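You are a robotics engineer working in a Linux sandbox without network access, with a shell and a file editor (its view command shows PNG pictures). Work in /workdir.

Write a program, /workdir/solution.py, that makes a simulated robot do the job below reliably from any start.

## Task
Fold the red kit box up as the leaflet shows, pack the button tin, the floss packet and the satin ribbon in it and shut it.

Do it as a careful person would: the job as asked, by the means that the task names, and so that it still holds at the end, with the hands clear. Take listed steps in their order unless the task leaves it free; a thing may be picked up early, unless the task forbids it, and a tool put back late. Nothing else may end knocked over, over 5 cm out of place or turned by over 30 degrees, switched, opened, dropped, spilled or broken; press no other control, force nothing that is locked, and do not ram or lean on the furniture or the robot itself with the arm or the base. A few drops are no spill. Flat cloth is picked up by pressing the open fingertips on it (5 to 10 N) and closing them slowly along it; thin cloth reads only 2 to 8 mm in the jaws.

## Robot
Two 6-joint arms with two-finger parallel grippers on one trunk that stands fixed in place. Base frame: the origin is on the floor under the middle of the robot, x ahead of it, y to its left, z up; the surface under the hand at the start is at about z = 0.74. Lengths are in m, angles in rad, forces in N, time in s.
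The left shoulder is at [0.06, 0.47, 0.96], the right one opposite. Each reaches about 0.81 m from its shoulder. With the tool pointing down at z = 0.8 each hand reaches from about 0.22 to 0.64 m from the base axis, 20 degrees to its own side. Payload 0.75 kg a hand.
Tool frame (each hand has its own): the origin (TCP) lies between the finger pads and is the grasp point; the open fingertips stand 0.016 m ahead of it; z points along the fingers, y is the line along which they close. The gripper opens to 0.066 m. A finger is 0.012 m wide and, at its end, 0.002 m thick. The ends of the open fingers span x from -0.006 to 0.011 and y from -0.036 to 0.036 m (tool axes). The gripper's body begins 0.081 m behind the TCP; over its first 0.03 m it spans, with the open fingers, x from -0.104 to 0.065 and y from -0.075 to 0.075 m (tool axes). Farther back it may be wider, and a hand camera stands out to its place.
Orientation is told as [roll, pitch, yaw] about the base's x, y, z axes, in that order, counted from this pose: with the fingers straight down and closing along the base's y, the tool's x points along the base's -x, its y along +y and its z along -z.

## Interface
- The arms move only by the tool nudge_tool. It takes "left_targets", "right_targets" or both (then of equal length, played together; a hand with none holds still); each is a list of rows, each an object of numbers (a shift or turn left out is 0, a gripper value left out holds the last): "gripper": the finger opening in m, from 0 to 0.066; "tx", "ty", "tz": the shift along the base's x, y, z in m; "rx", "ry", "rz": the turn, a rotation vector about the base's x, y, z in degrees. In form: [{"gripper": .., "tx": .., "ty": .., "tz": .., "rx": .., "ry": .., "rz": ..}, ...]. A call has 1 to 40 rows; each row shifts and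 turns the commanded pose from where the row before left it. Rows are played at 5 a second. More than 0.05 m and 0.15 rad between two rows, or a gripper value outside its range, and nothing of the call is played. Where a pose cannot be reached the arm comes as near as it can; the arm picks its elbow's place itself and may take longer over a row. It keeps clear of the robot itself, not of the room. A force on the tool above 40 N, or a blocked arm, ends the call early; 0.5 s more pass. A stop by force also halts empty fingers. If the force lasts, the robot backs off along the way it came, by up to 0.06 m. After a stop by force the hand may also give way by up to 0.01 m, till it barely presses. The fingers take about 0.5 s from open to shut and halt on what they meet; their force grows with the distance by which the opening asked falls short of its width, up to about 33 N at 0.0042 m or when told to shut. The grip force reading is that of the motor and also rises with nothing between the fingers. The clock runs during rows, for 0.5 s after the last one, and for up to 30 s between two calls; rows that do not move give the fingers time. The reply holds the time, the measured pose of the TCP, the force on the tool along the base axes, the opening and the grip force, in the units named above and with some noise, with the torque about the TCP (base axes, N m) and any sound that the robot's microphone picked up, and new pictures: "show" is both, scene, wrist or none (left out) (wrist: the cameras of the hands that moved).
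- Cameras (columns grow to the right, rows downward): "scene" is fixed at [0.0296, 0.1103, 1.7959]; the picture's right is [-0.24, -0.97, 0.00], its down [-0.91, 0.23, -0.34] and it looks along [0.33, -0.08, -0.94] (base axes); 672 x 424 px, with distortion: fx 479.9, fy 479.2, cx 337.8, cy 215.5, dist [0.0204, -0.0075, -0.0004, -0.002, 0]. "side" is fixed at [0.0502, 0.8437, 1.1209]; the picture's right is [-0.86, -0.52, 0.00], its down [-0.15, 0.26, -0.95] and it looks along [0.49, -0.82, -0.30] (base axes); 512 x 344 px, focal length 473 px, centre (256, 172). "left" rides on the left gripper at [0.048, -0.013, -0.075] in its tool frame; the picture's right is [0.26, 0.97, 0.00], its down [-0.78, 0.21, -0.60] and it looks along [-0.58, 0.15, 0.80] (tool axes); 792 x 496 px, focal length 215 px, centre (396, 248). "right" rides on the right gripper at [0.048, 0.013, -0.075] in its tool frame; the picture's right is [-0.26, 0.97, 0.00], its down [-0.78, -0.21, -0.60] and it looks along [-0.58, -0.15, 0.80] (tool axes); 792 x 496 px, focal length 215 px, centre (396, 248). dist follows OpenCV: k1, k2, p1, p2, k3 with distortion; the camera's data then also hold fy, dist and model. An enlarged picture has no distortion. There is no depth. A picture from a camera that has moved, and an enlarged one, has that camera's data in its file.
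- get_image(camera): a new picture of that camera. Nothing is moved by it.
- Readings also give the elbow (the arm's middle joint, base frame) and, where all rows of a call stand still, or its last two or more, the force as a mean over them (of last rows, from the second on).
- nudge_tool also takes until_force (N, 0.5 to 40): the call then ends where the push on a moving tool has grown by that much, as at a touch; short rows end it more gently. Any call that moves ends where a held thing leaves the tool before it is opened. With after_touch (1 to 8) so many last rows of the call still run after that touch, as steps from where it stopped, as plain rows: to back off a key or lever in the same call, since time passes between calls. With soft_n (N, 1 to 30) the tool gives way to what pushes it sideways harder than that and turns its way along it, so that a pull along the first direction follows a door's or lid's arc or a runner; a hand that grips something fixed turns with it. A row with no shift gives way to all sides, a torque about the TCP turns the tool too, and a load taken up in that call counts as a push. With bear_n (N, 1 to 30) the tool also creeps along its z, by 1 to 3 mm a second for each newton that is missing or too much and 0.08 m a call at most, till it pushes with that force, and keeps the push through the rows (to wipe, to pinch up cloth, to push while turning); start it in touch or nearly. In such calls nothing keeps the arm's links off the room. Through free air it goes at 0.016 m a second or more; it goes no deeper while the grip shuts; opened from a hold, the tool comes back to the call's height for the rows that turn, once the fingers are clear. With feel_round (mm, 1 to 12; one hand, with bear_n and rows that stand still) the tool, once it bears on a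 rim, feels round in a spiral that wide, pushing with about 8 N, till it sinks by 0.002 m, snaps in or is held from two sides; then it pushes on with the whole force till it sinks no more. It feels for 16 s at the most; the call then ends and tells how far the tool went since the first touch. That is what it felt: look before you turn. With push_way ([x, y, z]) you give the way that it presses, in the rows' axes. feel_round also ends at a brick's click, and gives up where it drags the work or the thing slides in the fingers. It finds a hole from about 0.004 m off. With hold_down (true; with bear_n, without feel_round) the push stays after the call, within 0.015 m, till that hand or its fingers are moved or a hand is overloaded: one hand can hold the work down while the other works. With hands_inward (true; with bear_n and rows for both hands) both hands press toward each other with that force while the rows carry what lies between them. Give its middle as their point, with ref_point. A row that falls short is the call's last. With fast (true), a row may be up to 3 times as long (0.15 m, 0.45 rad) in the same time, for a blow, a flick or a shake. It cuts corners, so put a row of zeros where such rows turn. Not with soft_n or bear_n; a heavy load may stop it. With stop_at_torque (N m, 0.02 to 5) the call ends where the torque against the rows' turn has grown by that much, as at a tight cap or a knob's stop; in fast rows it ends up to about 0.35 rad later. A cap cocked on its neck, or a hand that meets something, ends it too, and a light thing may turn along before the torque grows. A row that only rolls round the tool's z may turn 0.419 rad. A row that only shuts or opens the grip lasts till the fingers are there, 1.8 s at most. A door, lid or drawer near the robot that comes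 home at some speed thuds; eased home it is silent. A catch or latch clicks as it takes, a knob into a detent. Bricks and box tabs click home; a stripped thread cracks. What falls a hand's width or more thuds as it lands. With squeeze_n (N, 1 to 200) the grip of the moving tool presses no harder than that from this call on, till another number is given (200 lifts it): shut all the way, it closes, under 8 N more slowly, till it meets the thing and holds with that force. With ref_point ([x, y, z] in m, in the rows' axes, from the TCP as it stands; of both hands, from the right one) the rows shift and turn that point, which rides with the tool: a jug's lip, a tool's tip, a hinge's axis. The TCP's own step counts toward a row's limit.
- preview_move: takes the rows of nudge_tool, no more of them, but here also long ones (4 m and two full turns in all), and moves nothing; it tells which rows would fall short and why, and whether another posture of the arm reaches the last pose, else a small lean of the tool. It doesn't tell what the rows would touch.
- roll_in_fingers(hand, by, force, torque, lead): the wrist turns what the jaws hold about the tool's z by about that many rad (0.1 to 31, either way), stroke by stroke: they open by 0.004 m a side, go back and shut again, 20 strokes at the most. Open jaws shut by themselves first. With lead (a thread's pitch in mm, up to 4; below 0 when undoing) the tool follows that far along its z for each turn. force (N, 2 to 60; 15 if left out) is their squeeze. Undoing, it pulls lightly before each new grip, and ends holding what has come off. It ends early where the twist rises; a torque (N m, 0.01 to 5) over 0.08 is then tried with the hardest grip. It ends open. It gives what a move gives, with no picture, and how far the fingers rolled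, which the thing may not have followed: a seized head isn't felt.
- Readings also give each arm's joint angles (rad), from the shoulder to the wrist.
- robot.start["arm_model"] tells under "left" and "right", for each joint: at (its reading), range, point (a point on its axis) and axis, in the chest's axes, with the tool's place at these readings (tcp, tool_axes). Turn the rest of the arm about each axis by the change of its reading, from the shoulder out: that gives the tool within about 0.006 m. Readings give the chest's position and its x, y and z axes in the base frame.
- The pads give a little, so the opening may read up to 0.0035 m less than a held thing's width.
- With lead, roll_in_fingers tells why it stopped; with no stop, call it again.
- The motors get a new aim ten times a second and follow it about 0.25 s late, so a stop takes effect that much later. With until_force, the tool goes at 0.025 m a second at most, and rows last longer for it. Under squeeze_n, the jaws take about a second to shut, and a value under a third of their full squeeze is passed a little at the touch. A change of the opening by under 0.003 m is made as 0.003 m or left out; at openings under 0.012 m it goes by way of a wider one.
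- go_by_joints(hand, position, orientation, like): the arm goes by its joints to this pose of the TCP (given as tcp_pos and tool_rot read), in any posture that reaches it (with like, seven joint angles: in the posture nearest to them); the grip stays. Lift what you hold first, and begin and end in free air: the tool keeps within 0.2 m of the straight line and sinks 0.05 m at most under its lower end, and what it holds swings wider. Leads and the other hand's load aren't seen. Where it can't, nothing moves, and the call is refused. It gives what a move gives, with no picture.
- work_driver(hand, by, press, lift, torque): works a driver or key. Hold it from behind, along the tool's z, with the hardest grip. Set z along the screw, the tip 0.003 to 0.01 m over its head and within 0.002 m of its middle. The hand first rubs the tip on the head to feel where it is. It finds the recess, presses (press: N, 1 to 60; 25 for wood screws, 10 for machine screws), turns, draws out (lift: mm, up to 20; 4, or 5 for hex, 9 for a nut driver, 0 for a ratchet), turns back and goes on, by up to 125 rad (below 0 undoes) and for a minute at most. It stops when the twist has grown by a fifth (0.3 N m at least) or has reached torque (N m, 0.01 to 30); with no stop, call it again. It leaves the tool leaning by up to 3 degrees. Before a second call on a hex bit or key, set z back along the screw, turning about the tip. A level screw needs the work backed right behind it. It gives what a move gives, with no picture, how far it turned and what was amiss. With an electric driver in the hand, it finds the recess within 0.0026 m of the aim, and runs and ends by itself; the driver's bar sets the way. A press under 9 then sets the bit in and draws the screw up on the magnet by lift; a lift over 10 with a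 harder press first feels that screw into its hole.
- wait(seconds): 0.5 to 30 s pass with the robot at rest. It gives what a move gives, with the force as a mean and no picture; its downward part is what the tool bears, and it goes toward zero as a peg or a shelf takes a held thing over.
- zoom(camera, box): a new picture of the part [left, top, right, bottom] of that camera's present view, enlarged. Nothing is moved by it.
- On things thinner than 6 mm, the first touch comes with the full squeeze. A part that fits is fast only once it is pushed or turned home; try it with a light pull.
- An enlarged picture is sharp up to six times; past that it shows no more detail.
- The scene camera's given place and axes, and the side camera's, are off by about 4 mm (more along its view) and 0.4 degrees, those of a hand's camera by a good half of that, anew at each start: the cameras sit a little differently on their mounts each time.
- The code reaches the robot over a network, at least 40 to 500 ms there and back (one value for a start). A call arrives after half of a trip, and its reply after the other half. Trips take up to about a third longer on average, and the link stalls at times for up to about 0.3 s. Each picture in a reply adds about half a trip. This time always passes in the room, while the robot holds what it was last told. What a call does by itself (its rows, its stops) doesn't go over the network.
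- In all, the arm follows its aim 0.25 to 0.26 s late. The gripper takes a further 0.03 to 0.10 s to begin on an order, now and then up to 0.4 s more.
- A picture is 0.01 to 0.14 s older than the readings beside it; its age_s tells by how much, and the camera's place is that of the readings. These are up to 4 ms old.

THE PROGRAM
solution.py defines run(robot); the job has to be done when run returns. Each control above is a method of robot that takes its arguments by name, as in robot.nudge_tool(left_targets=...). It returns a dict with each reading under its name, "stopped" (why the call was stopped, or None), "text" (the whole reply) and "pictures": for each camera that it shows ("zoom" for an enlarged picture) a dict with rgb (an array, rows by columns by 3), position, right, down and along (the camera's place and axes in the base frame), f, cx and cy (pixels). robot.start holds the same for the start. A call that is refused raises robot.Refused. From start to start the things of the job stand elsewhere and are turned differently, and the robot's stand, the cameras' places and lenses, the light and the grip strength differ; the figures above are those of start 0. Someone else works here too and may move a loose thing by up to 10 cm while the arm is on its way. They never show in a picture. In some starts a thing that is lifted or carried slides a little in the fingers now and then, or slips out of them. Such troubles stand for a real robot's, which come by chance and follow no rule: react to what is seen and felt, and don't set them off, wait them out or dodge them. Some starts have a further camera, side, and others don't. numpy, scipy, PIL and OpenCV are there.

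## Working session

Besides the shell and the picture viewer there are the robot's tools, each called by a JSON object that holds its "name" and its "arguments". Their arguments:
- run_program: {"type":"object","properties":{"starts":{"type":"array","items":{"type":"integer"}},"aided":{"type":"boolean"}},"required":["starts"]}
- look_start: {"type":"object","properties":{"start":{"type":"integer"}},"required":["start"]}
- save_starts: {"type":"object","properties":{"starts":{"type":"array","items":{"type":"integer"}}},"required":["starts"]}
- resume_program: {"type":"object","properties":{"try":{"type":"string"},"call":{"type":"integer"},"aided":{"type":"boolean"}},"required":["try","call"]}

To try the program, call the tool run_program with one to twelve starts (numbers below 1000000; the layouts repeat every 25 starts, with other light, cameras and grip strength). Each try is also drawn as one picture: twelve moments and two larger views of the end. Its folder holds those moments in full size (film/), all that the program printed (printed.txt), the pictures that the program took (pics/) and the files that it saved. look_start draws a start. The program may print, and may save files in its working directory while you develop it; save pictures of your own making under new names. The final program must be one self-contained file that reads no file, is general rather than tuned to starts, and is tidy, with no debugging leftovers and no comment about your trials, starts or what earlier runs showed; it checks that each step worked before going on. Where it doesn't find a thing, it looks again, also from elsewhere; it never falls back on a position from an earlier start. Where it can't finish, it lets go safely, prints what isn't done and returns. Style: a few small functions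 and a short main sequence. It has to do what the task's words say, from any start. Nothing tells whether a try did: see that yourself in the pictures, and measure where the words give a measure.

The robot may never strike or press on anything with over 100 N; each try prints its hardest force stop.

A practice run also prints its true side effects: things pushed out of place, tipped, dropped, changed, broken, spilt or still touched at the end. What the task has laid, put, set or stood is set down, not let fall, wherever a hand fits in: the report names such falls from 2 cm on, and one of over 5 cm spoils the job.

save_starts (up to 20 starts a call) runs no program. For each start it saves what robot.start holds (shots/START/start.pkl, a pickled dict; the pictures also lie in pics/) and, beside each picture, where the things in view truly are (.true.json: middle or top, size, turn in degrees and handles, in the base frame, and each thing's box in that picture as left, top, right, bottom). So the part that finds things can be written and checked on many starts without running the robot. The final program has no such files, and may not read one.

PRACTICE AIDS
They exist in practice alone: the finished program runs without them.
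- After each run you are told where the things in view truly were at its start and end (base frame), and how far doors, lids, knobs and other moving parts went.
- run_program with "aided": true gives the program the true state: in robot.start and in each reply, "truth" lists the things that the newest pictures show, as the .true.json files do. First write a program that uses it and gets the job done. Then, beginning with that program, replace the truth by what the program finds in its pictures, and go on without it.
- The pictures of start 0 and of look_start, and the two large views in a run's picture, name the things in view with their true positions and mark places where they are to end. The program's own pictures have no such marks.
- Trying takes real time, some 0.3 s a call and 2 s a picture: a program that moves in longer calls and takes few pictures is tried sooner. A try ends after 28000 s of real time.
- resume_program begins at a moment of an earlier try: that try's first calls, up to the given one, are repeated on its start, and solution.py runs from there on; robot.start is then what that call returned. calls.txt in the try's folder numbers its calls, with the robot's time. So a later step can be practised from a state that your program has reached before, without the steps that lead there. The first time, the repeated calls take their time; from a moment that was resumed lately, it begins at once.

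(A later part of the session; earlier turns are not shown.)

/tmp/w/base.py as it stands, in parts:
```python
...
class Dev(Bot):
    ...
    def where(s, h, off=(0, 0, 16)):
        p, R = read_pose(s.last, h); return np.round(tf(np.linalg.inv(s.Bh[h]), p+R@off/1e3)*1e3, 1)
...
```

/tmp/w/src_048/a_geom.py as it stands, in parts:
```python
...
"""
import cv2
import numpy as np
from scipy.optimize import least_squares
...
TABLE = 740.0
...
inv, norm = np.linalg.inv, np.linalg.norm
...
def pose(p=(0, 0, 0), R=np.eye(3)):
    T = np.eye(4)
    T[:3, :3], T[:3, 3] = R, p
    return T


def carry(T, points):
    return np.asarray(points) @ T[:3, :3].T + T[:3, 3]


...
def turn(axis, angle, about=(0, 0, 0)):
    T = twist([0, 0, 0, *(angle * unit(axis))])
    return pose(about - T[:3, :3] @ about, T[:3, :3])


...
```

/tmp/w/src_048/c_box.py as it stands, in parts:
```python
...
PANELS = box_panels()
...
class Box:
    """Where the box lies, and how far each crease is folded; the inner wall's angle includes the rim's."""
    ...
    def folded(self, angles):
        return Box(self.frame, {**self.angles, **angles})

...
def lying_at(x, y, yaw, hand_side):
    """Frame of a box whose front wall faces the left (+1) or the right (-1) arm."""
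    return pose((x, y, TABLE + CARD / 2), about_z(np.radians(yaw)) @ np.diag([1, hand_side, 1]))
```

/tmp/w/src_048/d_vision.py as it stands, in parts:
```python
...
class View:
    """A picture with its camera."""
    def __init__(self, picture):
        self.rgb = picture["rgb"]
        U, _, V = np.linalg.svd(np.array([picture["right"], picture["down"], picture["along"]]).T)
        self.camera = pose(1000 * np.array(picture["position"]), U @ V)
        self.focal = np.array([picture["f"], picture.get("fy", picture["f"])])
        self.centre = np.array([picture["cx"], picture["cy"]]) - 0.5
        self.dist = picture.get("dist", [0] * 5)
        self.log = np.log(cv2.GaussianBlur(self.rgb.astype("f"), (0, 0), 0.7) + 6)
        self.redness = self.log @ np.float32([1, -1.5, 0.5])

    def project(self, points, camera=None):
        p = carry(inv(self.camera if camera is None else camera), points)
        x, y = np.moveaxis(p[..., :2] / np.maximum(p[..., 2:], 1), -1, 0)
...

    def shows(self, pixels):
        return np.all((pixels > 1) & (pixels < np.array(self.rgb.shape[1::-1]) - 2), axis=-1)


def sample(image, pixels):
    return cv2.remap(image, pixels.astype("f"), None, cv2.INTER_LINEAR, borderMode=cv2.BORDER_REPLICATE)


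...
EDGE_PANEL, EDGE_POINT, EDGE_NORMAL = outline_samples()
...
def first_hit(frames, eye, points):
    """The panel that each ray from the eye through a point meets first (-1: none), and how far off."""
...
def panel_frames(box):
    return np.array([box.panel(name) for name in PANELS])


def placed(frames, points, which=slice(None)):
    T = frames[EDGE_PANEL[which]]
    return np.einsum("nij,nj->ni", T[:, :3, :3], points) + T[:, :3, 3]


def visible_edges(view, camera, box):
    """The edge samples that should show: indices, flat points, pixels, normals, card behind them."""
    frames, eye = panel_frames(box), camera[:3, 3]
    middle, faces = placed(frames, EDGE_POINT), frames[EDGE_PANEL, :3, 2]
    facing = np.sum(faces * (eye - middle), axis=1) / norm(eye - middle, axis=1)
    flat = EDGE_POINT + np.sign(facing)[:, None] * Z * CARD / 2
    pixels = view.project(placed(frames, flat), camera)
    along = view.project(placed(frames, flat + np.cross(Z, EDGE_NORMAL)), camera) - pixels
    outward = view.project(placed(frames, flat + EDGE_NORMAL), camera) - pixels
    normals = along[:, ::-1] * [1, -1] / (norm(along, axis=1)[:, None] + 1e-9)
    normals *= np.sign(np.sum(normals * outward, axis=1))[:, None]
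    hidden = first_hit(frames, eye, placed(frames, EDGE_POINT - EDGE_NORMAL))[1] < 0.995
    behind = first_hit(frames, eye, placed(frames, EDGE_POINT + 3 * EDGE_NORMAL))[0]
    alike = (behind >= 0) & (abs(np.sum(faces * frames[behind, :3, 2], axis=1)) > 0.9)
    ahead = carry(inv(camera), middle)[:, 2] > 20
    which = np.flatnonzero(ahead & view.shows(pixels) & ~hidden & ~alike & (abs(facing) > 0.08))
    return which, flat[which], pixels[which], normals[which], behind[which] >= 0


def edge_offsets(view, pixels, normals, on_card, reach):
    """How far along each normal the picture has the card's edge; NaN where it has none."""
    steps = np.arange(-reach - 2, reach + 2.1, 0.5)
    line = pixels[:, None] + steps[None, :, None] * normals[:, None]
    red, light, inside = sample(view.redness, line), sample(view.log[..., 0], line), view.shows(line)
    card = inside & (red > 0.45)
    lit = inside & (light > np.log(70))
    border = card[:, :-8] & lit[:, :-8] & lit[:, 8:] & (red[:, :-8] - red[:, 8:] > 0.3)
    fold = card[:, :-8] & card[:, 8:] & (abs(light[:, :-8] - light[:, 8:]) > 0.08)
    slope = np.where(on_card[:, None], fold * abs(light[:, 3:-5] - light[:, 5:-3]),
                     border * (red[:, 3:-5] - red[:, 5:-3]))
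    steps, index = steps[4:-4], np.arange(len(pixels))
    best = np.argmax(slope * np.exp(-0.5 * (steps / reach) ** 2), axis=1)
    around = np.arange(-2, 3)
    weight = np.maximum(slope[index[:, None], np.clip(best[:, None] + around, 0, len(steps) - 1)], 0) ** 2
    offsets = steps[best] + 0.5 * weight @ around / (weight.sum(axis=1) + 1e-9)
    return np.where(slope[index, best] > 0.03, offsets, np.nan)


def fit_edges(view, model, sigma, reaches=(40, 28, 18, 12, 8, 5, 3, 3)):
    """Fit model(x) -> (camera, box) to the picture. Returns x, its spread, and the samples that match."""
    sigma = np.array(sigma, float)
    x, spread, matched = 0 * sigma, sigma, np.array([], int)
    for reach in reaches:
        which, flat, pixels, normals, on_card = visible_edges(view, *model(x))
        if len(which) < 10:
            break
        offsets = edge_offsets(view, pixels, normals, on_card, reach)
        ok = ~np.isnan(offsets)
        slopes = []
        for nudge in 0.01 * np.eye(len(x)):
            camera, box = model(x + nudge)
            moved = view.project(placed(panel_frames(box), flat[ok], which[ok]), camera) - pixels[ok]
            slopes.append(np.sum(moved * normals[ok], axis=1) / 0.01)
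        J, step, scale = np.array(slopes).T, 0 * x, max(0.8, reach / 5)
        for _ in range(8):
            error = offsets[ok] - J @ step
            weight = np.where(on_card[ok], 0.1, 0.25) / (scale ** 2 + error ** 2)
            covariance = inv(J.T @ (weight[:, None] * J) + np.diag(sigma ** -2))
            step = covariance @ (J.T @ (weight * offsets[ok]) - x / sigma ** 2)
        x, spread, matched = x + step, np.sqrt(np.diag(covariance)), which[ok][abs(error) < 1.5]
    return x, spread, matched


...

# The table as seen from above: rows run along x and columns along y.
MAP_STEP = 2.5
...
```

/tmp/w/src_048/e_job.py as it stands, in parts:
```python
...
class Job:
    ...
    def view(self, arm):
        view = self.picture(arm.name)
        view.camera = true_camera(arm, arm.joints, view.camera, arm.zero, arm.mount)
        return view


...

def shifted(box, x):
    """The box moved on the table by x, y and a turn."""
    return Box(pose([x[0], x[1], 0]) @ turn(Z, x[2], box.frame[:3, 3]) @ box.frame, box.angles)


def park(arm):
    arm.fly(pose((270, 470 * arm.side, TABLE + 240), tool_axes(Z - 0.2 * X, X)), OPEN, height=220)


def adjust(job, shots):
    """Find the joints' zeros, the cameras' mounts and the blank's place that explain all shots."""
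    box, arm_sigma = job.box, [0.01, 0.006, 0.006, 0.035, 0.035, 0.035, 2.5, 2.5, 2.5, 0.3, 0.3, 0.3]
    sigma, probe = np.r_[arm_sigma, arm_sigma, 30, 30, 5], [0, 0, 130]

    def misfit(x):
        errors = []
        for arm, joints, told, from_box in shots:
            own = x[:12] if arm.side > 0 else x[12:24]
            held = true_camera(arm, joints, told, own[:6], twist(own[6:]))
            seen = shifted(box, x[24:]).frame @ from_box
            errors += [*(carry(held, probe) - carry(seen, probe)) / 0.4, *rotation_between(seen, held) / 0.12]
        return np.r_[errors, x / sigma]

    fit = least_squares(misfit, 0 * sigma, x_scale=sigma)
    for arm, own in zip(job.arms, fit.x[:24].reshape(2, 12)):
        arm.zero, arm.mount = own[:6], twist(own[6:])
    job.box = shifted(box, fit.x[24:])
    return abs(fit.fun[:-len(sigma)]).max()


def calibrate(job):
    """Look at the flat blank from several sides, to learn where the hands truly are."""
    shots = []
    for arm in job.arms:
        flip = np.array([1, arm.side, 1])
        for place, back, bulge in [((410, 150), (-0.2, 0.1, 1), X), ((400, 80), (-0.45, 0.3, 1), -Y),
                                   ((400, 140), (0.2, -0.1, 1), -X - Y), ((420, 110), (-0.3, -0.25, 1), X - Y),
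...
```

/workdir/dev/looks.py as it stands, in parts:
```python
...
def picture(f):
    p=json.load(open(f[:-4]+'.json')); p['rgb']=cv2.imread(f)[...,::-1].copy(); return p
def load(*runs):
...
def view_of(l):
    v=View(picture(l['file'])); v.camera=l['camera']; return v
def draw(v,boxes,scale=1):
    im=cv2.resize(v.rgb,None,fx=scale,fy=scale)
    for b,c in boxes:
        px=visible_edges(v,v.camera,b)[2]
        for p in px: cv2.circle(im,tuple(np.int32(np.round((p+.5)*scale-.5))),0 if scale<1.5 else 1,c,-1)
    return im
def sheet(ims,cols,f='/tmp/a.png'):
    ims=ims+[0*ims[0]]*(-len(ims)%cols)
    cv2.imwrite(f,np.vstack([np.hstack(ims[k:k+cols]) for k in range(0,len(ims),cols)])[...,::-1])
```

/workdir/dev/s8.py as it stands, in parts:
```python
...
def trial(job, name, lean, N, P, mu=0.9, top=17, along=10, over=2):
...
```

View /tmp/a.png

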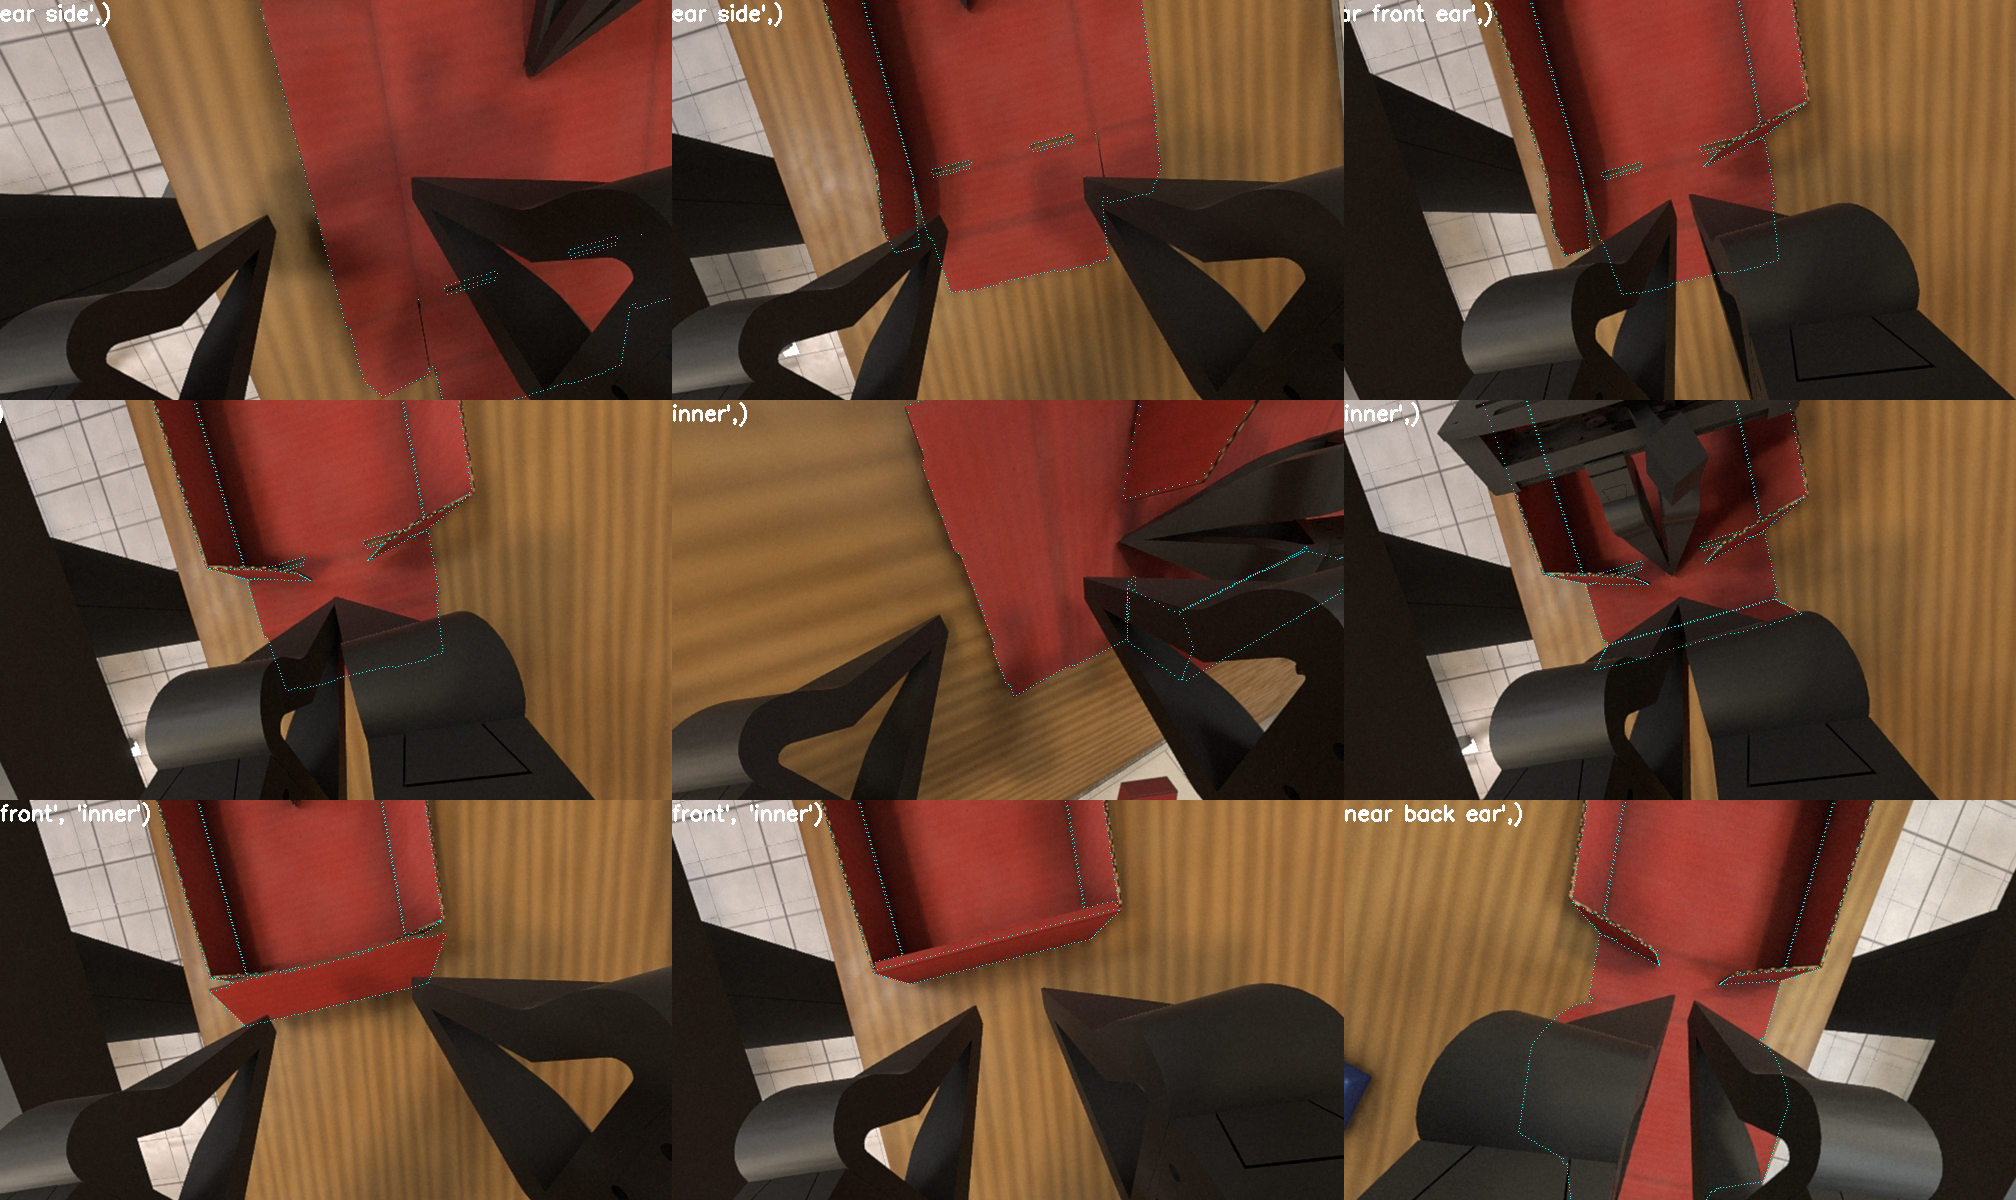

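```bash
cd /workdir && python3 - <<'E'
s=open('src/d_vision.py').read()
s=s.replace('''        self.redness = self.log @ np.float32([1, -1.5, 0.5])
''','''        self.redness = self.log @ np.float32([1, -1.5, 0.5])
        dark = (self.log[..., 0] < np.log(120)) & (self.log[..., 0] - self.log[..., 2] < 0.55)
        self.votes = np.where(dark, 0, np.where(self.redness > 0.45, 1, -1)).astype("f")
''')
s=s.replace('''    def shows(self, pixels):''','''    def through(self, pixels):
        """Points on the lines of sight of these pixels."""
        rays = np.insert((pixels - self.centre) / self.focal, 2, 1, axis=-1)
        return carry(self.camera, 100 * rays)

    def shows(self, pixels):''')
i=s.index('def edge_offsets('); j=s.index('def fit_edges(')
s=s[:i]+'''def edge_offsets(view, pixels, normals, on_card, reach):
    """How far along each normal the picture has the card's edge; NaN where it has none."""
    steps = np.arange(-reach - 2, reach + 2.1, 0.5)
    line = pixels[:, None] + steps[None, :, None] * normals[:, None]
    red, light = sample(view.redness, line), sample(view.log[..., 0], line)
    votes = sample(view.votes, line) * view.shows(line)
    inner, outer = votes[:, :-8], votes[:, 8:]
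    reddening, dimming = red[:, 3:-5] - red[:, 5:-3], light[:, 3:-5] - light[:, 5:-3]
    border = (inner > 0.5) & (outer < -0.5) & (red[:, :-8] - red[:, 8:] > 0.3)
    fold = (np.maximum(inner, outer) > 0.5) & (np.minimum(abs(inner), abs(outer)) > 0.3)
    slope = np.where(on_card[:, None], fold * (np.hypot(reddening, dimming) - 0.03), border * reddening)
    steps, index = steps[4:-4], np.arange(len(pixels))
    best = np.argmax(slope * np.exp(-0.5 * (steps / reach) ** 2), axis=1)
    around = np.arange(-2, 3)
    weight = np.maximum(slope[index[:, None], np.clip(best[:, None] + around, 0, len(steps) - 1)], 0) ** 2
    offsets = steps[best] + 0.5 * weight @ around / (weight.sum(axis=1) + 1e-9)
    return np.where(slope[index, best] > 0.03, offsets, np.nan)


'''+s[j:]
s=s.replace("& ~alike & (abs(facing) > 0.08))","& ~alike)")
s=s.replace("hidden = first_hit(frames, eye, placed(frames, EDGE_POINT - EDGE_NORMAL))[1] < 0.995","hidden = first_hit(frames, eye, placed(frames, EDGE_POINT - EDGE_NORMAL))[1] < 0.99")
i=s.index('# The table as seen from above')
s=s[:i]+'''def shifted(box, x):
    """The box moved on the table by x, y and a turn."""
    return Box(pose([x[0], x[1], 0]) @ turn(Z, x[2], box.frame[:3, 3]) @ box.frame, box.angles)


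def likeness(view, box):
    """How well the picture shows the box in this shape: by its red area and by its edges."""
    pixels = np.mgrid[:view.rgb.shape[1]:6, :view.rgb.shape[0]:6].reshape(2, -1).T
    covered = first_hit(panel_frames(box), view.camera[:3, 3], view.through(pixels))[0] >= 0
    area = 36 * view.votes[pixels[covered, 1], pixels[covered, 0]].sum()
    _, _, pixels, normals, on_card = visible_edges(view, view.camera, box)
    found = ~np.isnan(edge_offsets(view, pixels, normals, on_card, 2))
    return area / 12 + np.sum(found - 0.5 * abs(sample(view.votes, pixels[None])[0]))


def scan(view, box, creases):
    """Try these creases at all angles, and keep the shape that fits the picture best."""
    spans = [range(0, 184 if name == "inner" else 116, 4 * len(creases)) for name in creases]
    shapes = [box.folded(dict(zip(creases, angles))) for angles in product(*spans)]
    return max(shapes, key=lambda shape: likeness(view, shape))


def refine(view, box, doubt, creases=()):
    """Fit the box's place, good to `doubt` mm so far, and all creases that are off the table."""
    names = [name for name in PANELS if name in creases or box.angles[name] > 2
             or "ear" in name and box.angles[PANELS[name][0]] > 2]

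    def model(x):
        return view.camera, shifted(box, x).folded({name: box.angles[name] + a for name, a in zip(names, x[3:])})

    sigma = [doubt, doubt, doubt / 3] + [8 if name in creases else 3 for name in names]
    x, _, matched = fit_edges(view, model, sigma, [r for r in (30, 20, 12, 8, 5, 3, 3) if r <= 3 * doubt])
    return model(x)[1], len(matched)


'''+s[i:]
open('src/d_vision.py','w').write(s)
s=open('src/a_geom.py').read()
s=s.replace('import cv2\n','from itertools import product\n\nimport cv2\n'); open('src/a_geom.py','w').write(s)
s=open('src/e_job.py').read()
i=s.index('def shifted('); j=s.index('def park(')
open('src/e_job.py','w').write(s[:i]+s[j:])
E
cat > /tmp/w/l2.py <<'E'
exec(open('/workdir/dev/looks.py').read())
L=load(*sys.argv[1].split(','))
def diff(e,t):
    d=inv(t.frame)@e.frame
    return f"d({d[0,3]:.1f},{d[1,3]:.1f},{np.degrees(np.arctan2(d[1,0],d[0,0])):.1f})"
rng=np.random.default_rng(0); ims=[]
for k,l in enumerate(L):
    if len(sys.argv)>2 and str(k) not in sys.argv[2:]: continue
    v=view_of(l); t=Box(*l['true']); b=Box(*l['belief']); t0=time.time()
    doubt=10 if norm(b.frame[:2,3]-t.frame[:2,3])>3 else 3
    s=scan(v,b,l['creases']) if l['creases'] else b
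    e,n=refine(v,s,doubt,l['creases'])
    print(k,l['run'][2:],l['n'],f'{time.time()-t0:.1f}s n{n}',diff(b,t),'->',diff(e,t),*(f"{c} {t.angles[c]:.0f}:{s.angles[c]:.0f}>{e.angles[c]:.0f}" for c in l['creases']),'|',*(f"{c} {t.angles[c]:.0f}:{b.angles[c]:.0f}>{e.angles[c]:.0f}" for c in PANELS if c not in l['creases'] and abs(t.angles[c]-e.angles[c])>3 and abs(e.angles[c]-b.angles[c])>1))
    if len(sys.argv)>2: ims.append(draw(v,[(t,(0,255,255)),(e,(255,255,0))])[:400,60:732])
if ims: sheet(ims,min(3,len(ims)))
E
python3 /tmp/w/l2.py 039_start6,040,042,046 | cut -c1-170
```

```text
0 9_start6 33 0.1s n212 d(-2.3,2.7,-0.5) -> d(1.1,0.1,0.2) |
1 9_start6 37 0.0s n211 d(-0.1,0.1,0.0) -> d(1.2,0.2,0.2) |
2 9_start6 43 0.4s n151 d(-1.0,-0.1,0.1) -> d(0.0,1.6,0.1) near side 9:16>10 |
3 9_start6 50 0.5s n312 d(-0.0,-0.1,0.1) -> d(0.6,0.4,-0.0) near side 88:88>88 |
4 9_start6 58 0.1s n321 d(-4.9,-3.0,1.0) -> d(0.9,0.4,0.3) |
5 9_start6 62 0.1s n321 d(-0.1,0.0,-0.1) -> d(1.0,0.5,0.2) |
6 9_start6 68 0.5s n285 d(-0.0,-0.0,-0.2) -> d(0.6,-0.3,-0.0) far side 8:8>7 |
7 9_start6 75 0.5s n322 d(-0.1,-0.2,-0.4) -> d(1.5,0.6,0.0) far side 84:84>85 |
8 9_start6 85 0.5s n357 d(-0.3,-0.7,0.1) -> d(1.4,0.2,0.1) far front ear 76:72>76 |
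9 9_start6 92 0.5s n337 d(0.2,0.3,-0.0) -> d(1.5,0.2,-0.0) near front ear 73:72>73 |
10 9_start6 100 0.1s n325 d(-4.9,2.0,0.9) -> d(1.2,0.4,0.1) |
11 9_start6 104 0.1s n299 d(0.2,-0.2,-0.0) -> d(1.5,0.6,0.1) |
12 9_start6 110 0.7s n121 d(-0.9,-0.8,0.1) -> d(1.3,1.1,0.2) inner 7:0>8 |
13 9_start6 117 0.7s n314 d(1.5,1.1,2.3) -> d(1.2,0.3,0.3) inner 74:68>73 |
14 9_start6 126 0.5s n226 d(0.4,0.8,-0.2) -> d(0.5,0.1,-0.0) front 20:20>20 |
15 9_start6 133 4.9s n393 d(0.0,-0.2,-0.0) -> d(0.9,-0.6,0.1) front 46:40>44 inner 73:88>75 |
16 9_start6 142 0.1s n302 d(0.6,-0.2,0.2) -> d(0.7,0.9,0.2) | near side 88:78>84
17 9_start6 148 0.1s n76 d(0.3,-0.2,0.0) -> d(1.4,2.4,0.1) | far front ear 90:82>87
18 9_start6 151 0.1s n71 d(-0.0,0.2,0.3) -> d(0.0,-1.7,-0.1) | rim 54:30>27
19 9_start6 159 0.1s n106 d(-1.1,1.5,0.1) -> d(-2.8,1.3,-0.5) | rim 93:54>56 far side 89:88>85
20 9_start6 164 0.1s n128 d(-0.9,-0.5,-0.3) -> d(-0.1,1.4,-0.4) |
21 9_start6 169 0.1s n123 d(-0.0,-0.3,-0.1) -> d(0.5,0.6,-0.3) |
22 9_start6 176 5.2s n409 d(0.0,0.7,-0.2) -> d(1.0,0.2,0.1) front 90:88>89 inner 179:160>160 |
23 9_start6 179 0.1s n293 d(-0.0,-0.0,0.1) -> d(0.5,0.2,-0.2) |
24 9_start6 188 0.5s n349 d(0.3,-0.0,0.0) -> d(0.4,0.5,-0.0) far back ear 76:76>75 |
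25 9_start6 195 0.5s n358 d(-0.0,-0.0,-0.0) -> d(0.4,0.2,-0.0) near back ear 73:72>75 |
26 9_start6 203 0.2s n288 d(-6.6,5.6,1.0) -> d(1.2,-0.3,0.2) |
27 9_start6 207 0.1s n60 d(-0.1,0.0,0.0) -> d(-0.4,-0.0,0.1) |
28 9_start6 213 0.5s n123 d(-0.0,-0.0,0.0) -> d(0.8,0.1,-0.1) far wing 0:0>1 |
29 9_start6 219 0.5s n160 d(0.0,0.0,-0.0) -> d(0.5,0.4,-0.0) far wing 0:4>1 |
30 9_start6 225 0.5s n158 d(-0.0,-0.0,-0.0) -> d(-0.5,0.5,0.1) far wing 0:4>4 |
31 9_start6 231 0.5s n161 d(0.0,0.0,0.0) -> d(-0.8,0.7,0.2) far wing 0:4>6 |
32 9_start6 237 0.5s n154 d(0.0,-0.0,-0.0) -> d(-0.6,0.4,0.3) far wing 0:4>4 |
33 9_start6 243 0.5s n165 d(7.6,-6.8,1.2) -> d(0.1,0.8,0.2) far wing -0:40>3 |
34 9_start6 249 0.5s n122 d(9.5,-7.7,1.3) -> d(0.3,0.3,0.1) far wing -0:40>1 |
35 9_start6 255 0.5s n133 d(7.2,-5.4,1.3) -> d(0.3,0.5,0.2) far wing 0:36>0 |
36 0_start0 132 0.5s n218 d(-0.3,-1.0,-0.0) -> d(0.8,-1.1,0.0) front 19:16>18 |
37 0_start0 139 4.9s n385 d(-0.6,-0.3,-0.0) -> d(-0.2,-0.9,0.1) front 45:48>45 inner 68:56>66 |
38 0_start0 148 0.1s n308 d(-0.0,-1.7,-0.1) -> d(0.4,-0.2,0.1) | near side 88:78>81 near front ear 85:78>81
39 0_start0 154 0.1s n112 d(0.0,-0.5,0.1) -> d(0.5,-1.2,0.5) | far front ear 90:80>79
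40 0_start0 157 0.1s n105 d(-0.0,-0.4,-0.0) -> d(-0.1,-0.4,0.2) |
41 0_start0 160 0.1s n133 d(-1.0,0.7,0.3) -> d(-0.6,1.9,0.0) |
42 0_start0 179 5.0s n351 d(1.9,2.0,-0.2) -> d(-0.2,2.0,0.1) front 90:80>79 inner 179:176>167 |
43 0_start0 182 0.1s n361 d(-0.0,0.0,0.0) -> d(0.3,0.5,-0.1) |
44 0_start0 191 0.5s n415 d(0.0,0.0,0.1) -> d(0.3,0.1,-0.0) far back ear 75:76>75 |
45 0_start0 198 0.5s n404 d(0.6,0.0,0.0) -> d(0.9,-0.0,-0.0) near back ear 75:76>76 |
46 0_start0 207 0.2s n313 d(-5.7,7.1,0.1) -> d(0.2,-1.8,0.2) |
47 0_start0 211 0.1s n145 d(-0.0,0.9,-0.3) -> d(1.6,-0.2,-0.3) |
48 0_start0 217 0.5s n154 d(-1.0,0.8,0.5) -> d(1.1,0.1,-0.1) far wing 10:12>6 |
49 0_start0 224 0.5s n243 d(-0.9,-0.0,0.2) -> d(0.7,0.2,-0.0) far wing 95:96>95 |
50 0_start0 233 0.2s n334 d(-3.5,-0.3,-0.1) -> d(0.5,-1.7,0.1) |
51 0_start0 237 0.1s n215 d(-0.9,0.9,-0.0) -> d(1.0,0.1,-0.1) |
52 0_start0 243 0.5s n119 d(0.0,0.0,-0.0) -> d(0.2,-0.9,0.0) near wing 14:16>14 |
53 0_start0 250 0.5s n314 d(0.0,0.2,-0.0) -> d(1.0,0.4,-0.0) near wing 93:96>93 |
54 0_start0 255 0.1s n303 d(-1.0,1.0,0.0) -> d(1.2,0.1,0.1) |
55 0_start0 261 0.5s n109 d(0.0,0.0,-0.0) -> d(0.6,-1.3,0.2) flap 14:12>15 |
56 0_start0 268 0.5s n359 d(0.0,0.6,-0.3) -> d(1.0,0.5,-0.1) flap 83:80>82 |
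57 2_start0 285 0.2s n350 d(-5.3,-6.1,-0.1) -> d(0.2,-1.3,0.2) |
58 6_start0 312 0.2s n207 d(0.1,-9.0,-0.1) -> d(0.4,-9.0,0.3) |
59 6_start0 318 3.2s n348 d(-0.0,9.3,-0.0) -> d(-0.2,1.2,0.0) back 19:8>17 flap 79:72>78 |
60 6_start0 322 0.1s n38 d(-0.0,0.0,0.1) -> d(-0.0,-0.4,0.1) |
61 6_start0 325 0.1s n58 d(0.0,-0.1,0.0) -> d(1.3,0.6,0.0) |
62 6_start0 330 3.2s n294 d(-0.0,-0.1,-0.1) -> d(2.5,5.3,-0.3) back 34:32>35 flap 79:88>75 |
63 6_start0 334 0.1s n172 d(0.0,0.0,0.1) -> d(4.0,1.3,-0.5) |
64 6_start0 337 0.1s n196 d(0.0,-0.0,-0.0) -> d(0.5,-0.1,0.3) |
65 6_start0 340 0.1s n200 d(-0.0,0.0,-0.1) -> d(0.4,0.0,0.2) |
66 6_start0 344 0.2s n73 d(0.8,-164.5,-1.5) -> d(-10.0,-157.5,0.3) |
67 6_start0 347 0.1s n536 d(0.0,0.1,0.0) -> d(0.9,-1.2,0.3) |
68 6_start0 350 0.2s n94 d(-2.0,-138.6,-2.3) -> d(-6.6,-152.8,-5.6) | front 90:90>93
69 6_start0 353 0.2s n287 d(3.9,-49.9,0.1) -> d(0.1,-28.1,0.1) | back 25:12>15 lid 27:59>63
```

{"name": "save_starts", "arguments": {"starts": [25,26,27,28,29,30,31,32,33,34,35,36,50,51,52,53,54,55,56,57]}}

```text
shots/25: start.pkl, pics/000_scene.true.json, pics/000_right.true.json, pics/000_left.true.json, pics/000_side.true.json
shots/26: start.pkl, pics/000_scene.true.json, pics/000_right.true.json, pics/000_left.true.json, pics/000_side.true.json
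shots/27: start.pkl, pics/000_scene.true.json, pics/000_right.true.json, pics/000_left.true.json, pics/000_side.true.json
shots/28: start.pkl, pics/000_scene.true.json, pics/000_right.true.json, pics/000_left.true.json, pics/000_side.true.json
shots/29: start.pkl, pics/000_scene.true.json, pics/000_right.true.json, pics/000_left.true.json, pics/000_side.true.json
shots/30: start.pkl, pics/000_scene.true.json, pics/000_right.true.json, pics/000_left.true.json, pics/000_side.true.json
shots/31: start.pkl, pics/000_scene.true.json, pics/000_right.true.json, pics/000_left.true.json, pics/000_side.true.json
shots/32: start.pkl, pics/000_scene.true.json, pics/000_right.true.json, pics/000_left.true.json, pics/000_side.true.json
shots/33: start.pkl, pics/000_scene.true.json, pics/000_right.true.json, pics/000_left.true.json, pics/000_side.true.json
shots/34: start.pkl, pics/000_scene.true.json, pics/000_right.true.json, pics/000_left.true.json, pics/000_side.true.json
shots/35: start.pkl, pics/000_scene.true.json, pics/000_right.true.json, pics/000_left.true.json, pics/000_side.true.json
shots/36: start.pkl, pics/000_scene.true.json, pics/000_right.true.json, pics/000_left.true.json, pics/000_side.true.json
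shots/50: start.pkl, pics/000_scene.true.json, pics/000_right.true.json, pics/000_left.true.json, pics/000_side.true.json
shots/51: start.pkl, pics/000_scene.true.json, pics/000_right.true.json, pics/000_left.true.json, pics/000_side.true.json
shots/52: start.pkl, pics/000_scene.true.json, pics/000_right.true.json, pics/000_left.true.json, pics/000_side.true.json
shots/53: start.pkl, pics/000_scene.true.json, pics/000_right.true.json, pics/000_left.true.json, pics/000_side.true.json
shots/54: start.pkl, pics/000_scene.true.json, pics/000_right.true.json, pics/000_left.true.json, pics/000_side.true.json
shots/55: start.pkl, pics/000_scene.true.json, pics/000_right.true.json, pics/000_left.true.json, pics/000_side.true.json
shots/56: start.pkl, pics/000_scene.true.json, pics/000_right.true.json, pics/000_left.true.json, pics/000_side.true.json
shots/57: start.pkl, pics/000_scene.true.json, pics/000_right.true.json, pics/000_left.true.json, pics/000_side.true.json
```

```bash
cd /workdir && cat > /tmp/w/it.py <<'E'
exec(open('/workdir/dev/looks.py').read())
rows={n:[] for n in ('satin ribbon','button tin','floss packet')}
for s in sorted(int(d.split('/')[-1]) for d in glob.glob('/workdir/shots/*')):
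  for cam in ('scene','right','left'):
    f=f'/workdir/shots/{s}/pics/000_{cam}.png'; t=json.load(open(f[:-4]+'.true.json')); t=t if isinstance(t,list) else t.get('things',t)
    v=None
    for x in t:
        if x['name'] in rows:
            v=v or View(picture(f)); c=1000*np.array(x['centre']); g=np.arange(-55,55,1.0)
            P=np.dstack([*np.meshgrid(c[0]-g,c[1]-g,indexing='ij'),np.full((110,110),758.)])
            im=sample(v.rgb,v.project(P)); cv2.putText(im,f'{s}{cam[0]}',(2,10),0,0.35,(255,255,255),1); rows[x['name']].append(im)
sheet(rows['satin ribbon'][:56]+rows['button tin'][:28]+rows['floss packet'][:28],14)
E
python3 /tmp/w/it.py
```

```text
(no output)
```

View /tmp/a.png

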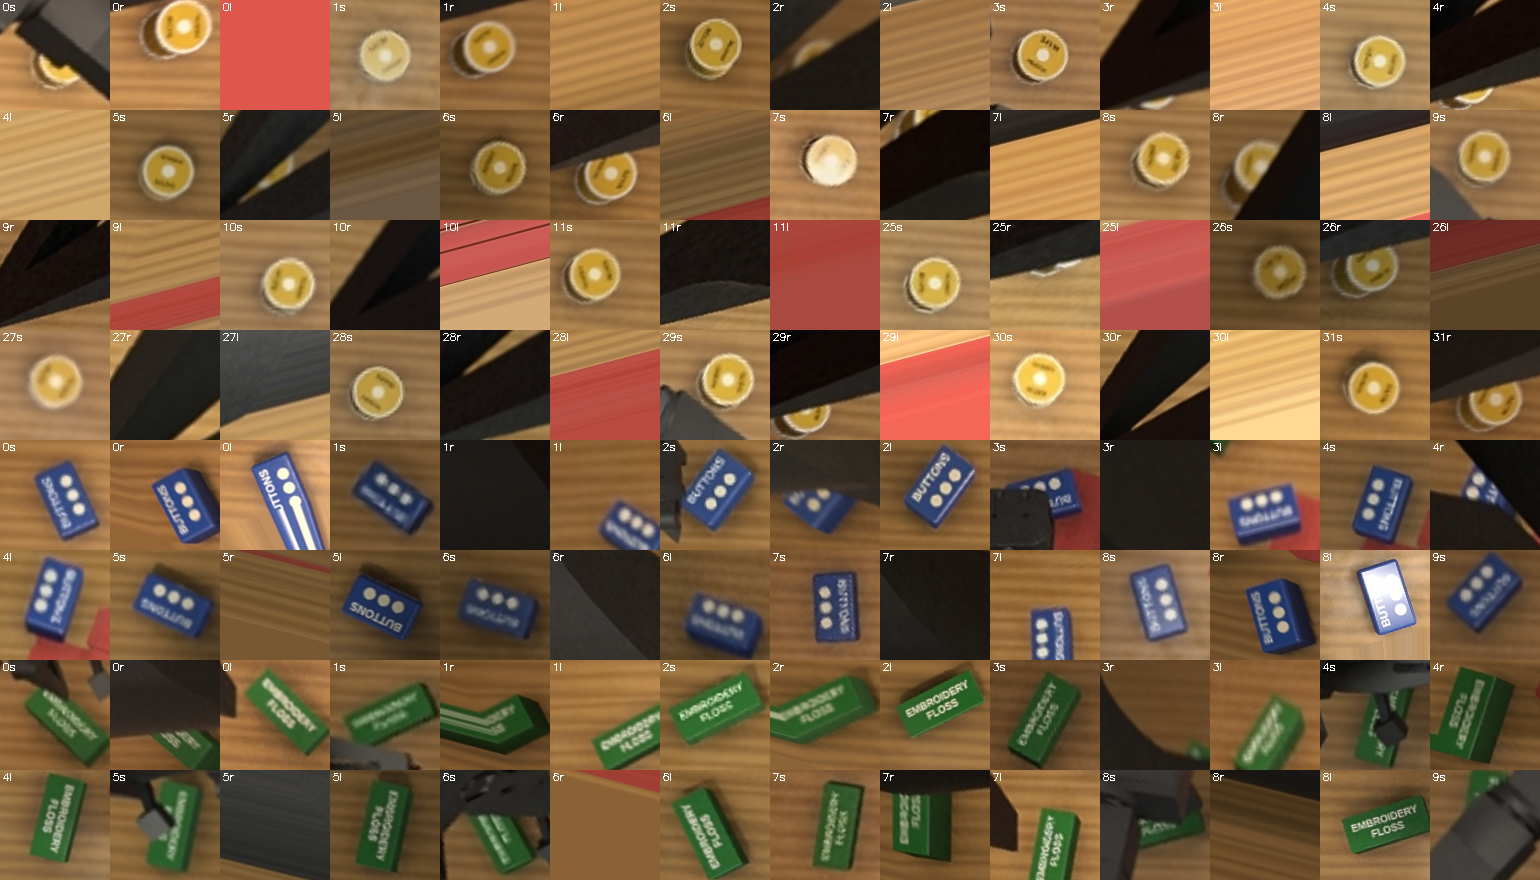

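```bash
cd /workdir && python3 - <<'E'
s=open('src/d_vision.py').read()
i=s.index('def likeness(')
s=s[:i]+'''def coverage(view, box):
    """For a grid of pixels: whether the box should cover each, and its vote for being card."""
    pixels = np.mgrid[:view.rgb.shape[1]:6, :view.rgb.shape[0]:6].reshape(2, -1).T
    covered = first_hit(panel_frames(box), view.camera[:3, 3], view.through(pixels))[0] >= 0
    return covered, view.votes[pixels[:, 1], pixels[:, 0]]


def overlap(view, box):
    covered, votes = coverage(view, box)
    return np.sum(covered & (votes > 0)) / max(1, np.sum(covered & (votes < 0) | (votes > 0)))


def likeness(view, box):
    """How well the picture shows the box in this shape: by its red area and by its edges."""
    covered, votes = coverage(view, box)
    _, _, pixels, normals, on_card = visible_edges(view, view.camera, box)
    if not len(pixels):
        return 0
    found = ~np.isnan(edge_offsets(view, pixels, normals, on_card, 2))
    return 3 * votes[covered].sum() + np.sum(found - 0.5 * abs(sample(view.votes, pixels[None])[0]))


def scan(view, box, creases):
    """Try these creases at all angles, and keep the shape that fits the picture best."""
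    spans = [range(0, 184 if name == "inner" else 116, 4 * len(creases)) for name in creases]
    shapes = [box.folded(dict(zip(creases, angles))) for angles in product(*spans)]
    return max(shapes, key=lambda shape: likeness(view, shape))


def refine(view, box, doubt, creases):
    """Fit the box's place, so far good to `doubt` mm, these creases, and those that still stand loose."""
    loose = [name for name in PANELS if ("side" in name or "ear" in name) and box.angles["inner"] < 170
             and max(box.angles[name], box.angles[PANELS[name][0]]) > 45]
    names = sorted({*creases, *loose})

    def model(x):
        return view.camera, shifted(box, x).folded({name: box.angles[name] + a for name, a in zip(names, x[3:])})

    sigma = [doubt, doubt, doubt / 3] + [8 if name in creases else 3 for name in names]
    reaches = [reach for reach in (30, 20, 12, 8, 5, 3, 3) if reach <= max(8, 3 * doubt)]
    return model(fit_edges(view, model, sigma, reaches)[0])[1]


# The table as seen from above: rows run along x and columns along y.
MAP_STEP = 2.5
MAP_X, MAP_Y = np.arange(0, 900, MAP_STEP), np.arange(-750, 750, MAP_STEP)
MAP = np.stack(np.meshgrid(MAP_X, MAP_Y, indexing="ij"), -1)


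def level(places, height):
    return np.insert(places, 2, TABLE + height, axis=-1)


def from_above(view, image, height=0.0):
    """A picture laid on a level plane; zero where it shows nothing."""
    points = level(MAP, height)
    pixels = view.project(points)
    laid = sample(image, pixels)
    laid[~view.shows(pixels) | (carry(inv(view.camera), points)[..., 2] < 20)] = 0
    return laid


def find_box(view, shapes):
    """Where on the table one of these shapes lies, or None."""
    votes = cv2.copyMakeBorder(from_above(view, view.votes), 160, 160, 160, 160, cv2.BORDER_CONSTANT)
    trials = []
    for box in shapes:
        places = MAP[:320, :320] - MAP[160, 160] + box.frame[:2, 3]
        hit = first_hit(panel_frames(box), view.camera[:3, 3], level(places, 0).reshape(-1, 3))[0]
        outline = (hit >= 0).reshape(320, 320).astype("f")
        for yaw in np.arange(-70, 71, 2.0):
            template = cv2.warpAffine(outline, cv2.getRotationMatrix2D((160, 160), yaw, 1), (320, 320))
            _, score, _, (column, row) = cv2.minMaxLoc(cv2.matchTemplate(votes, template, cv2.TM_CCORR))
            shift = np.array([row * MAP_STEP, MAP_Y[0] + column * MAP_STEP]) - box.frame[:2, 3]
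            trials.append((score / outline.sum(), shifted(box, [*shift, yaw])))
    score, box = max(trials, key=lambda trial: trial[0])
    return box if score > 0.4 else None


ITEMS = {"button tin": (70, 42), "floss packet": (85, 36), "satin ribbon": (50, 50)}
ITEM_HEIGHT = 18


def item_mask(view, name):
    """Where a view from above has the colour of this item."""
    colours = from_above(view, view.log, ITEM_HEIGHT)
    red, green, blue = np.moveaxis(colours, -1, 0)
    if name == "satin ribbon":
        around = cv2.medianBlur(np.uint8(40 * colours), 37) / 40
        mask = (green - around[..., 1] > 0.14) & (around[..., 0] - around[..., 2] > 0.3) & (red > blue)
    elif name == "button tin":
        mask = (blue - red > 0.25) & (blue - green > 0.18)
    else:
        mask = (green - red > 0.25) & (green - blue > 0.25)
    return np.uint8(mask & (abs(MAP[..., 1]) < 660) & (MAP[..., 0] > 170))


def find_item(view, name, tolerance=0.3):
    """An item's x, y and turn, from the patch of its colour that comes nearest to its outline; or None."""
    mask, best = item_mask(view, name), None
    fill = np.pi / 4 if name == "satin ribbon" else 0.95
    for shape in (mask, cv2.morphologyEx(mask, cv2.MORPH_CLOSE, np.ones((3, 3)))):
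        for contour in cv2.findContours(shape, cv2.RETR_EXTERNAL, cv2.CHAIN_APPROX_NONE)[0]:
            points = MAP[contour[:, 0, 1], contour[:, 0, 0]].astype("f")
            middle, sides, yaw = cv2.minAreaRect(points)
            size = np.sort(sides)[::-1] + 0.7 * MAP_STEP
            misfit = abs(size / ITEMS[name] - 1).sum() + abs(cv2.contourArea(points) / (np.prod(sides) + 1) - fill)
            if misfit < tolerance:
                tolerance, best = misfit, np.array([*middle, yaw + 90 * (sides[0] < sides[1])])
    return best
'''
open('src/d_vision.py','w').write(s)
E
cat > /tmp/w/it2.py <<'E'
exec(open('/workdir/dev/looks.py').read())
for s in sorted(int(d.split('/')[-1]) for d in glob.glob('/workdir/shots/*')):
  T={}; o=[]
  for f in glob.glob(f'/workdir/shots/{s}/pics/*.true.json'):
      t=json.load(open(f)); t=t if isinstance(t,list) else t.get('things',t)
      for x in t: T[x['name']]=x
  for cam in ('scene','left','right'):
    v=View(picture(f'/workdir/shots/{s}/pics/000_{cam}.png')); o.append('|'+cam[0])
    if cam=='scene':
        t0=time.time(); b=find_box(v,[Box(lying_at(430,0,0,k)) for k in (1,-1)]); c=T['red kit box']
        o.append('box None' if b is None else f"box {norm(b.frame[:2,3]-1000*np.array(c['centre'][:2])):.0f}/{(np.degrees(np.arctan2(b.frame[1,0],b.frame[0,0]))-c['yaw']+90)%180-90:.0f}")
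    for n in ITEMS:
        p=find_item(v,n)
        if p is None: o.append('-'); continue
        x=T.get(n); e=norm(p[:2]-1000*np.array(x['centre'][:2])) if x else -1
        o.append(f"{n.split()[1][0]}{e:.0f}"+('' if 'ribbon' in n else f"/{(p[2]-x['yaw']+90)%180-90:.0f}")+('!!!' if e>35 else ''))
  print(s,*o)
E
python3 /tmp/w/it2.py
```

```text
0 |s box 9/1 t12/1 - - |l - - - |r t25/4 - -
1 |s box 1/0 t7/0 p6/2 r0 |l - p38/4!!! - |r - - r11
2 |s box 11/-1 t6/0 p7/1 r10 |l - p12/1 - |r - - -
3 |s box 3/1 - p4/-0 r2 |l - - - |r - - -
4 |s box 9/0 t11/-0 - r7 |l t7/-0 p8/1 - |r - - -
5 |s box 5/0 t8/-2 - r7 |l t4/-0 p1/-1 - |r - - -
6 |s box 3/-1 - - r5 |l - p10/-2 - |r - - r13
7 |s box 9/0 - p12/0 r8 |l t39/-2!!! p27/-0 - |r - - -
8 |s box 7/0 - - r12 |l - p12/3 - |r - - -
9 |s box 12/-1 t13/1 - r10 |l - - - |r - - -
10 |s box 17/0 t23/-0 p23/-2 r17 |l - - - |r - - -
11 |s box 10/-1 t7/0 p8/-3 r10 |l t7/0 - - |r - - -
25 |s box 5/-1 t6/0 - r7 |l t18/-0 p21/-1 - |r t17/4 - -
26 |s box 15/0 - - r15 |l - p36/4!!! - |r - - r6
27 |s box 7/-1 t8/-1 - r4 |l t15/2 p17/2 - |r - - -
28 |s box 12/1 t12/0 p12/0 r10 |l - - - |r - - -
29 |s box 12/0 t11/-0 p12/1 r15 |l t6/-0 p6/1 - |r - - -
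30 |s box 12/0 t10/-2 - r9 |l t5/-2 p3/-2 - |r - - -
31 |s box 6/1 t7/0 p6/0 r3 |l - p6/-2 - |r - - r24
32 |s box 11/0 - - r10 |l - p27/-0 - |r - - -
33 |s box 9/0 t8/-0 - r16 |l - p13/3 - |r - - -
34 |s box 6/-1 - - r4 |l - p17/1 - |r - - -
35 |s box 13/2 t20/1 p20/0 r8 |l - p19/-2 - |r - - -
36 |s box 3/-1 t4/0 p3/0 r4 |l t6/0 - - |r - - -
50 |s box 3/-1 t3/1 - r4 |l t17/-1 p20/-1 - |r t26/4 - -
51 |s box 5/0 t4/0 - r5 |l t43/3!!! p33/3 - |r - - -
52 |s box 2/-1 - p4/1 r2 |l t13/1 p13/2 - |r - - -
53 |s box 12/-1 t11/0 p12/-1 r15 |l - - r781!!! |r - - -
54 |s box 5/0 t5/-0 p2/1 r7 |l - p6/1 - |r - - -
55 |s box 16/0 t13/-0 - r12 |l t2/-2 p5/-1 - |r - - r7
56 |s box 10/-1 t11/0 p8/0 r11 |l - p9/-2 - |r - - -
57 |s box 5/0 t7/-2 - r6 |l t35/-2!!! p27/-0 - |r - - -
```

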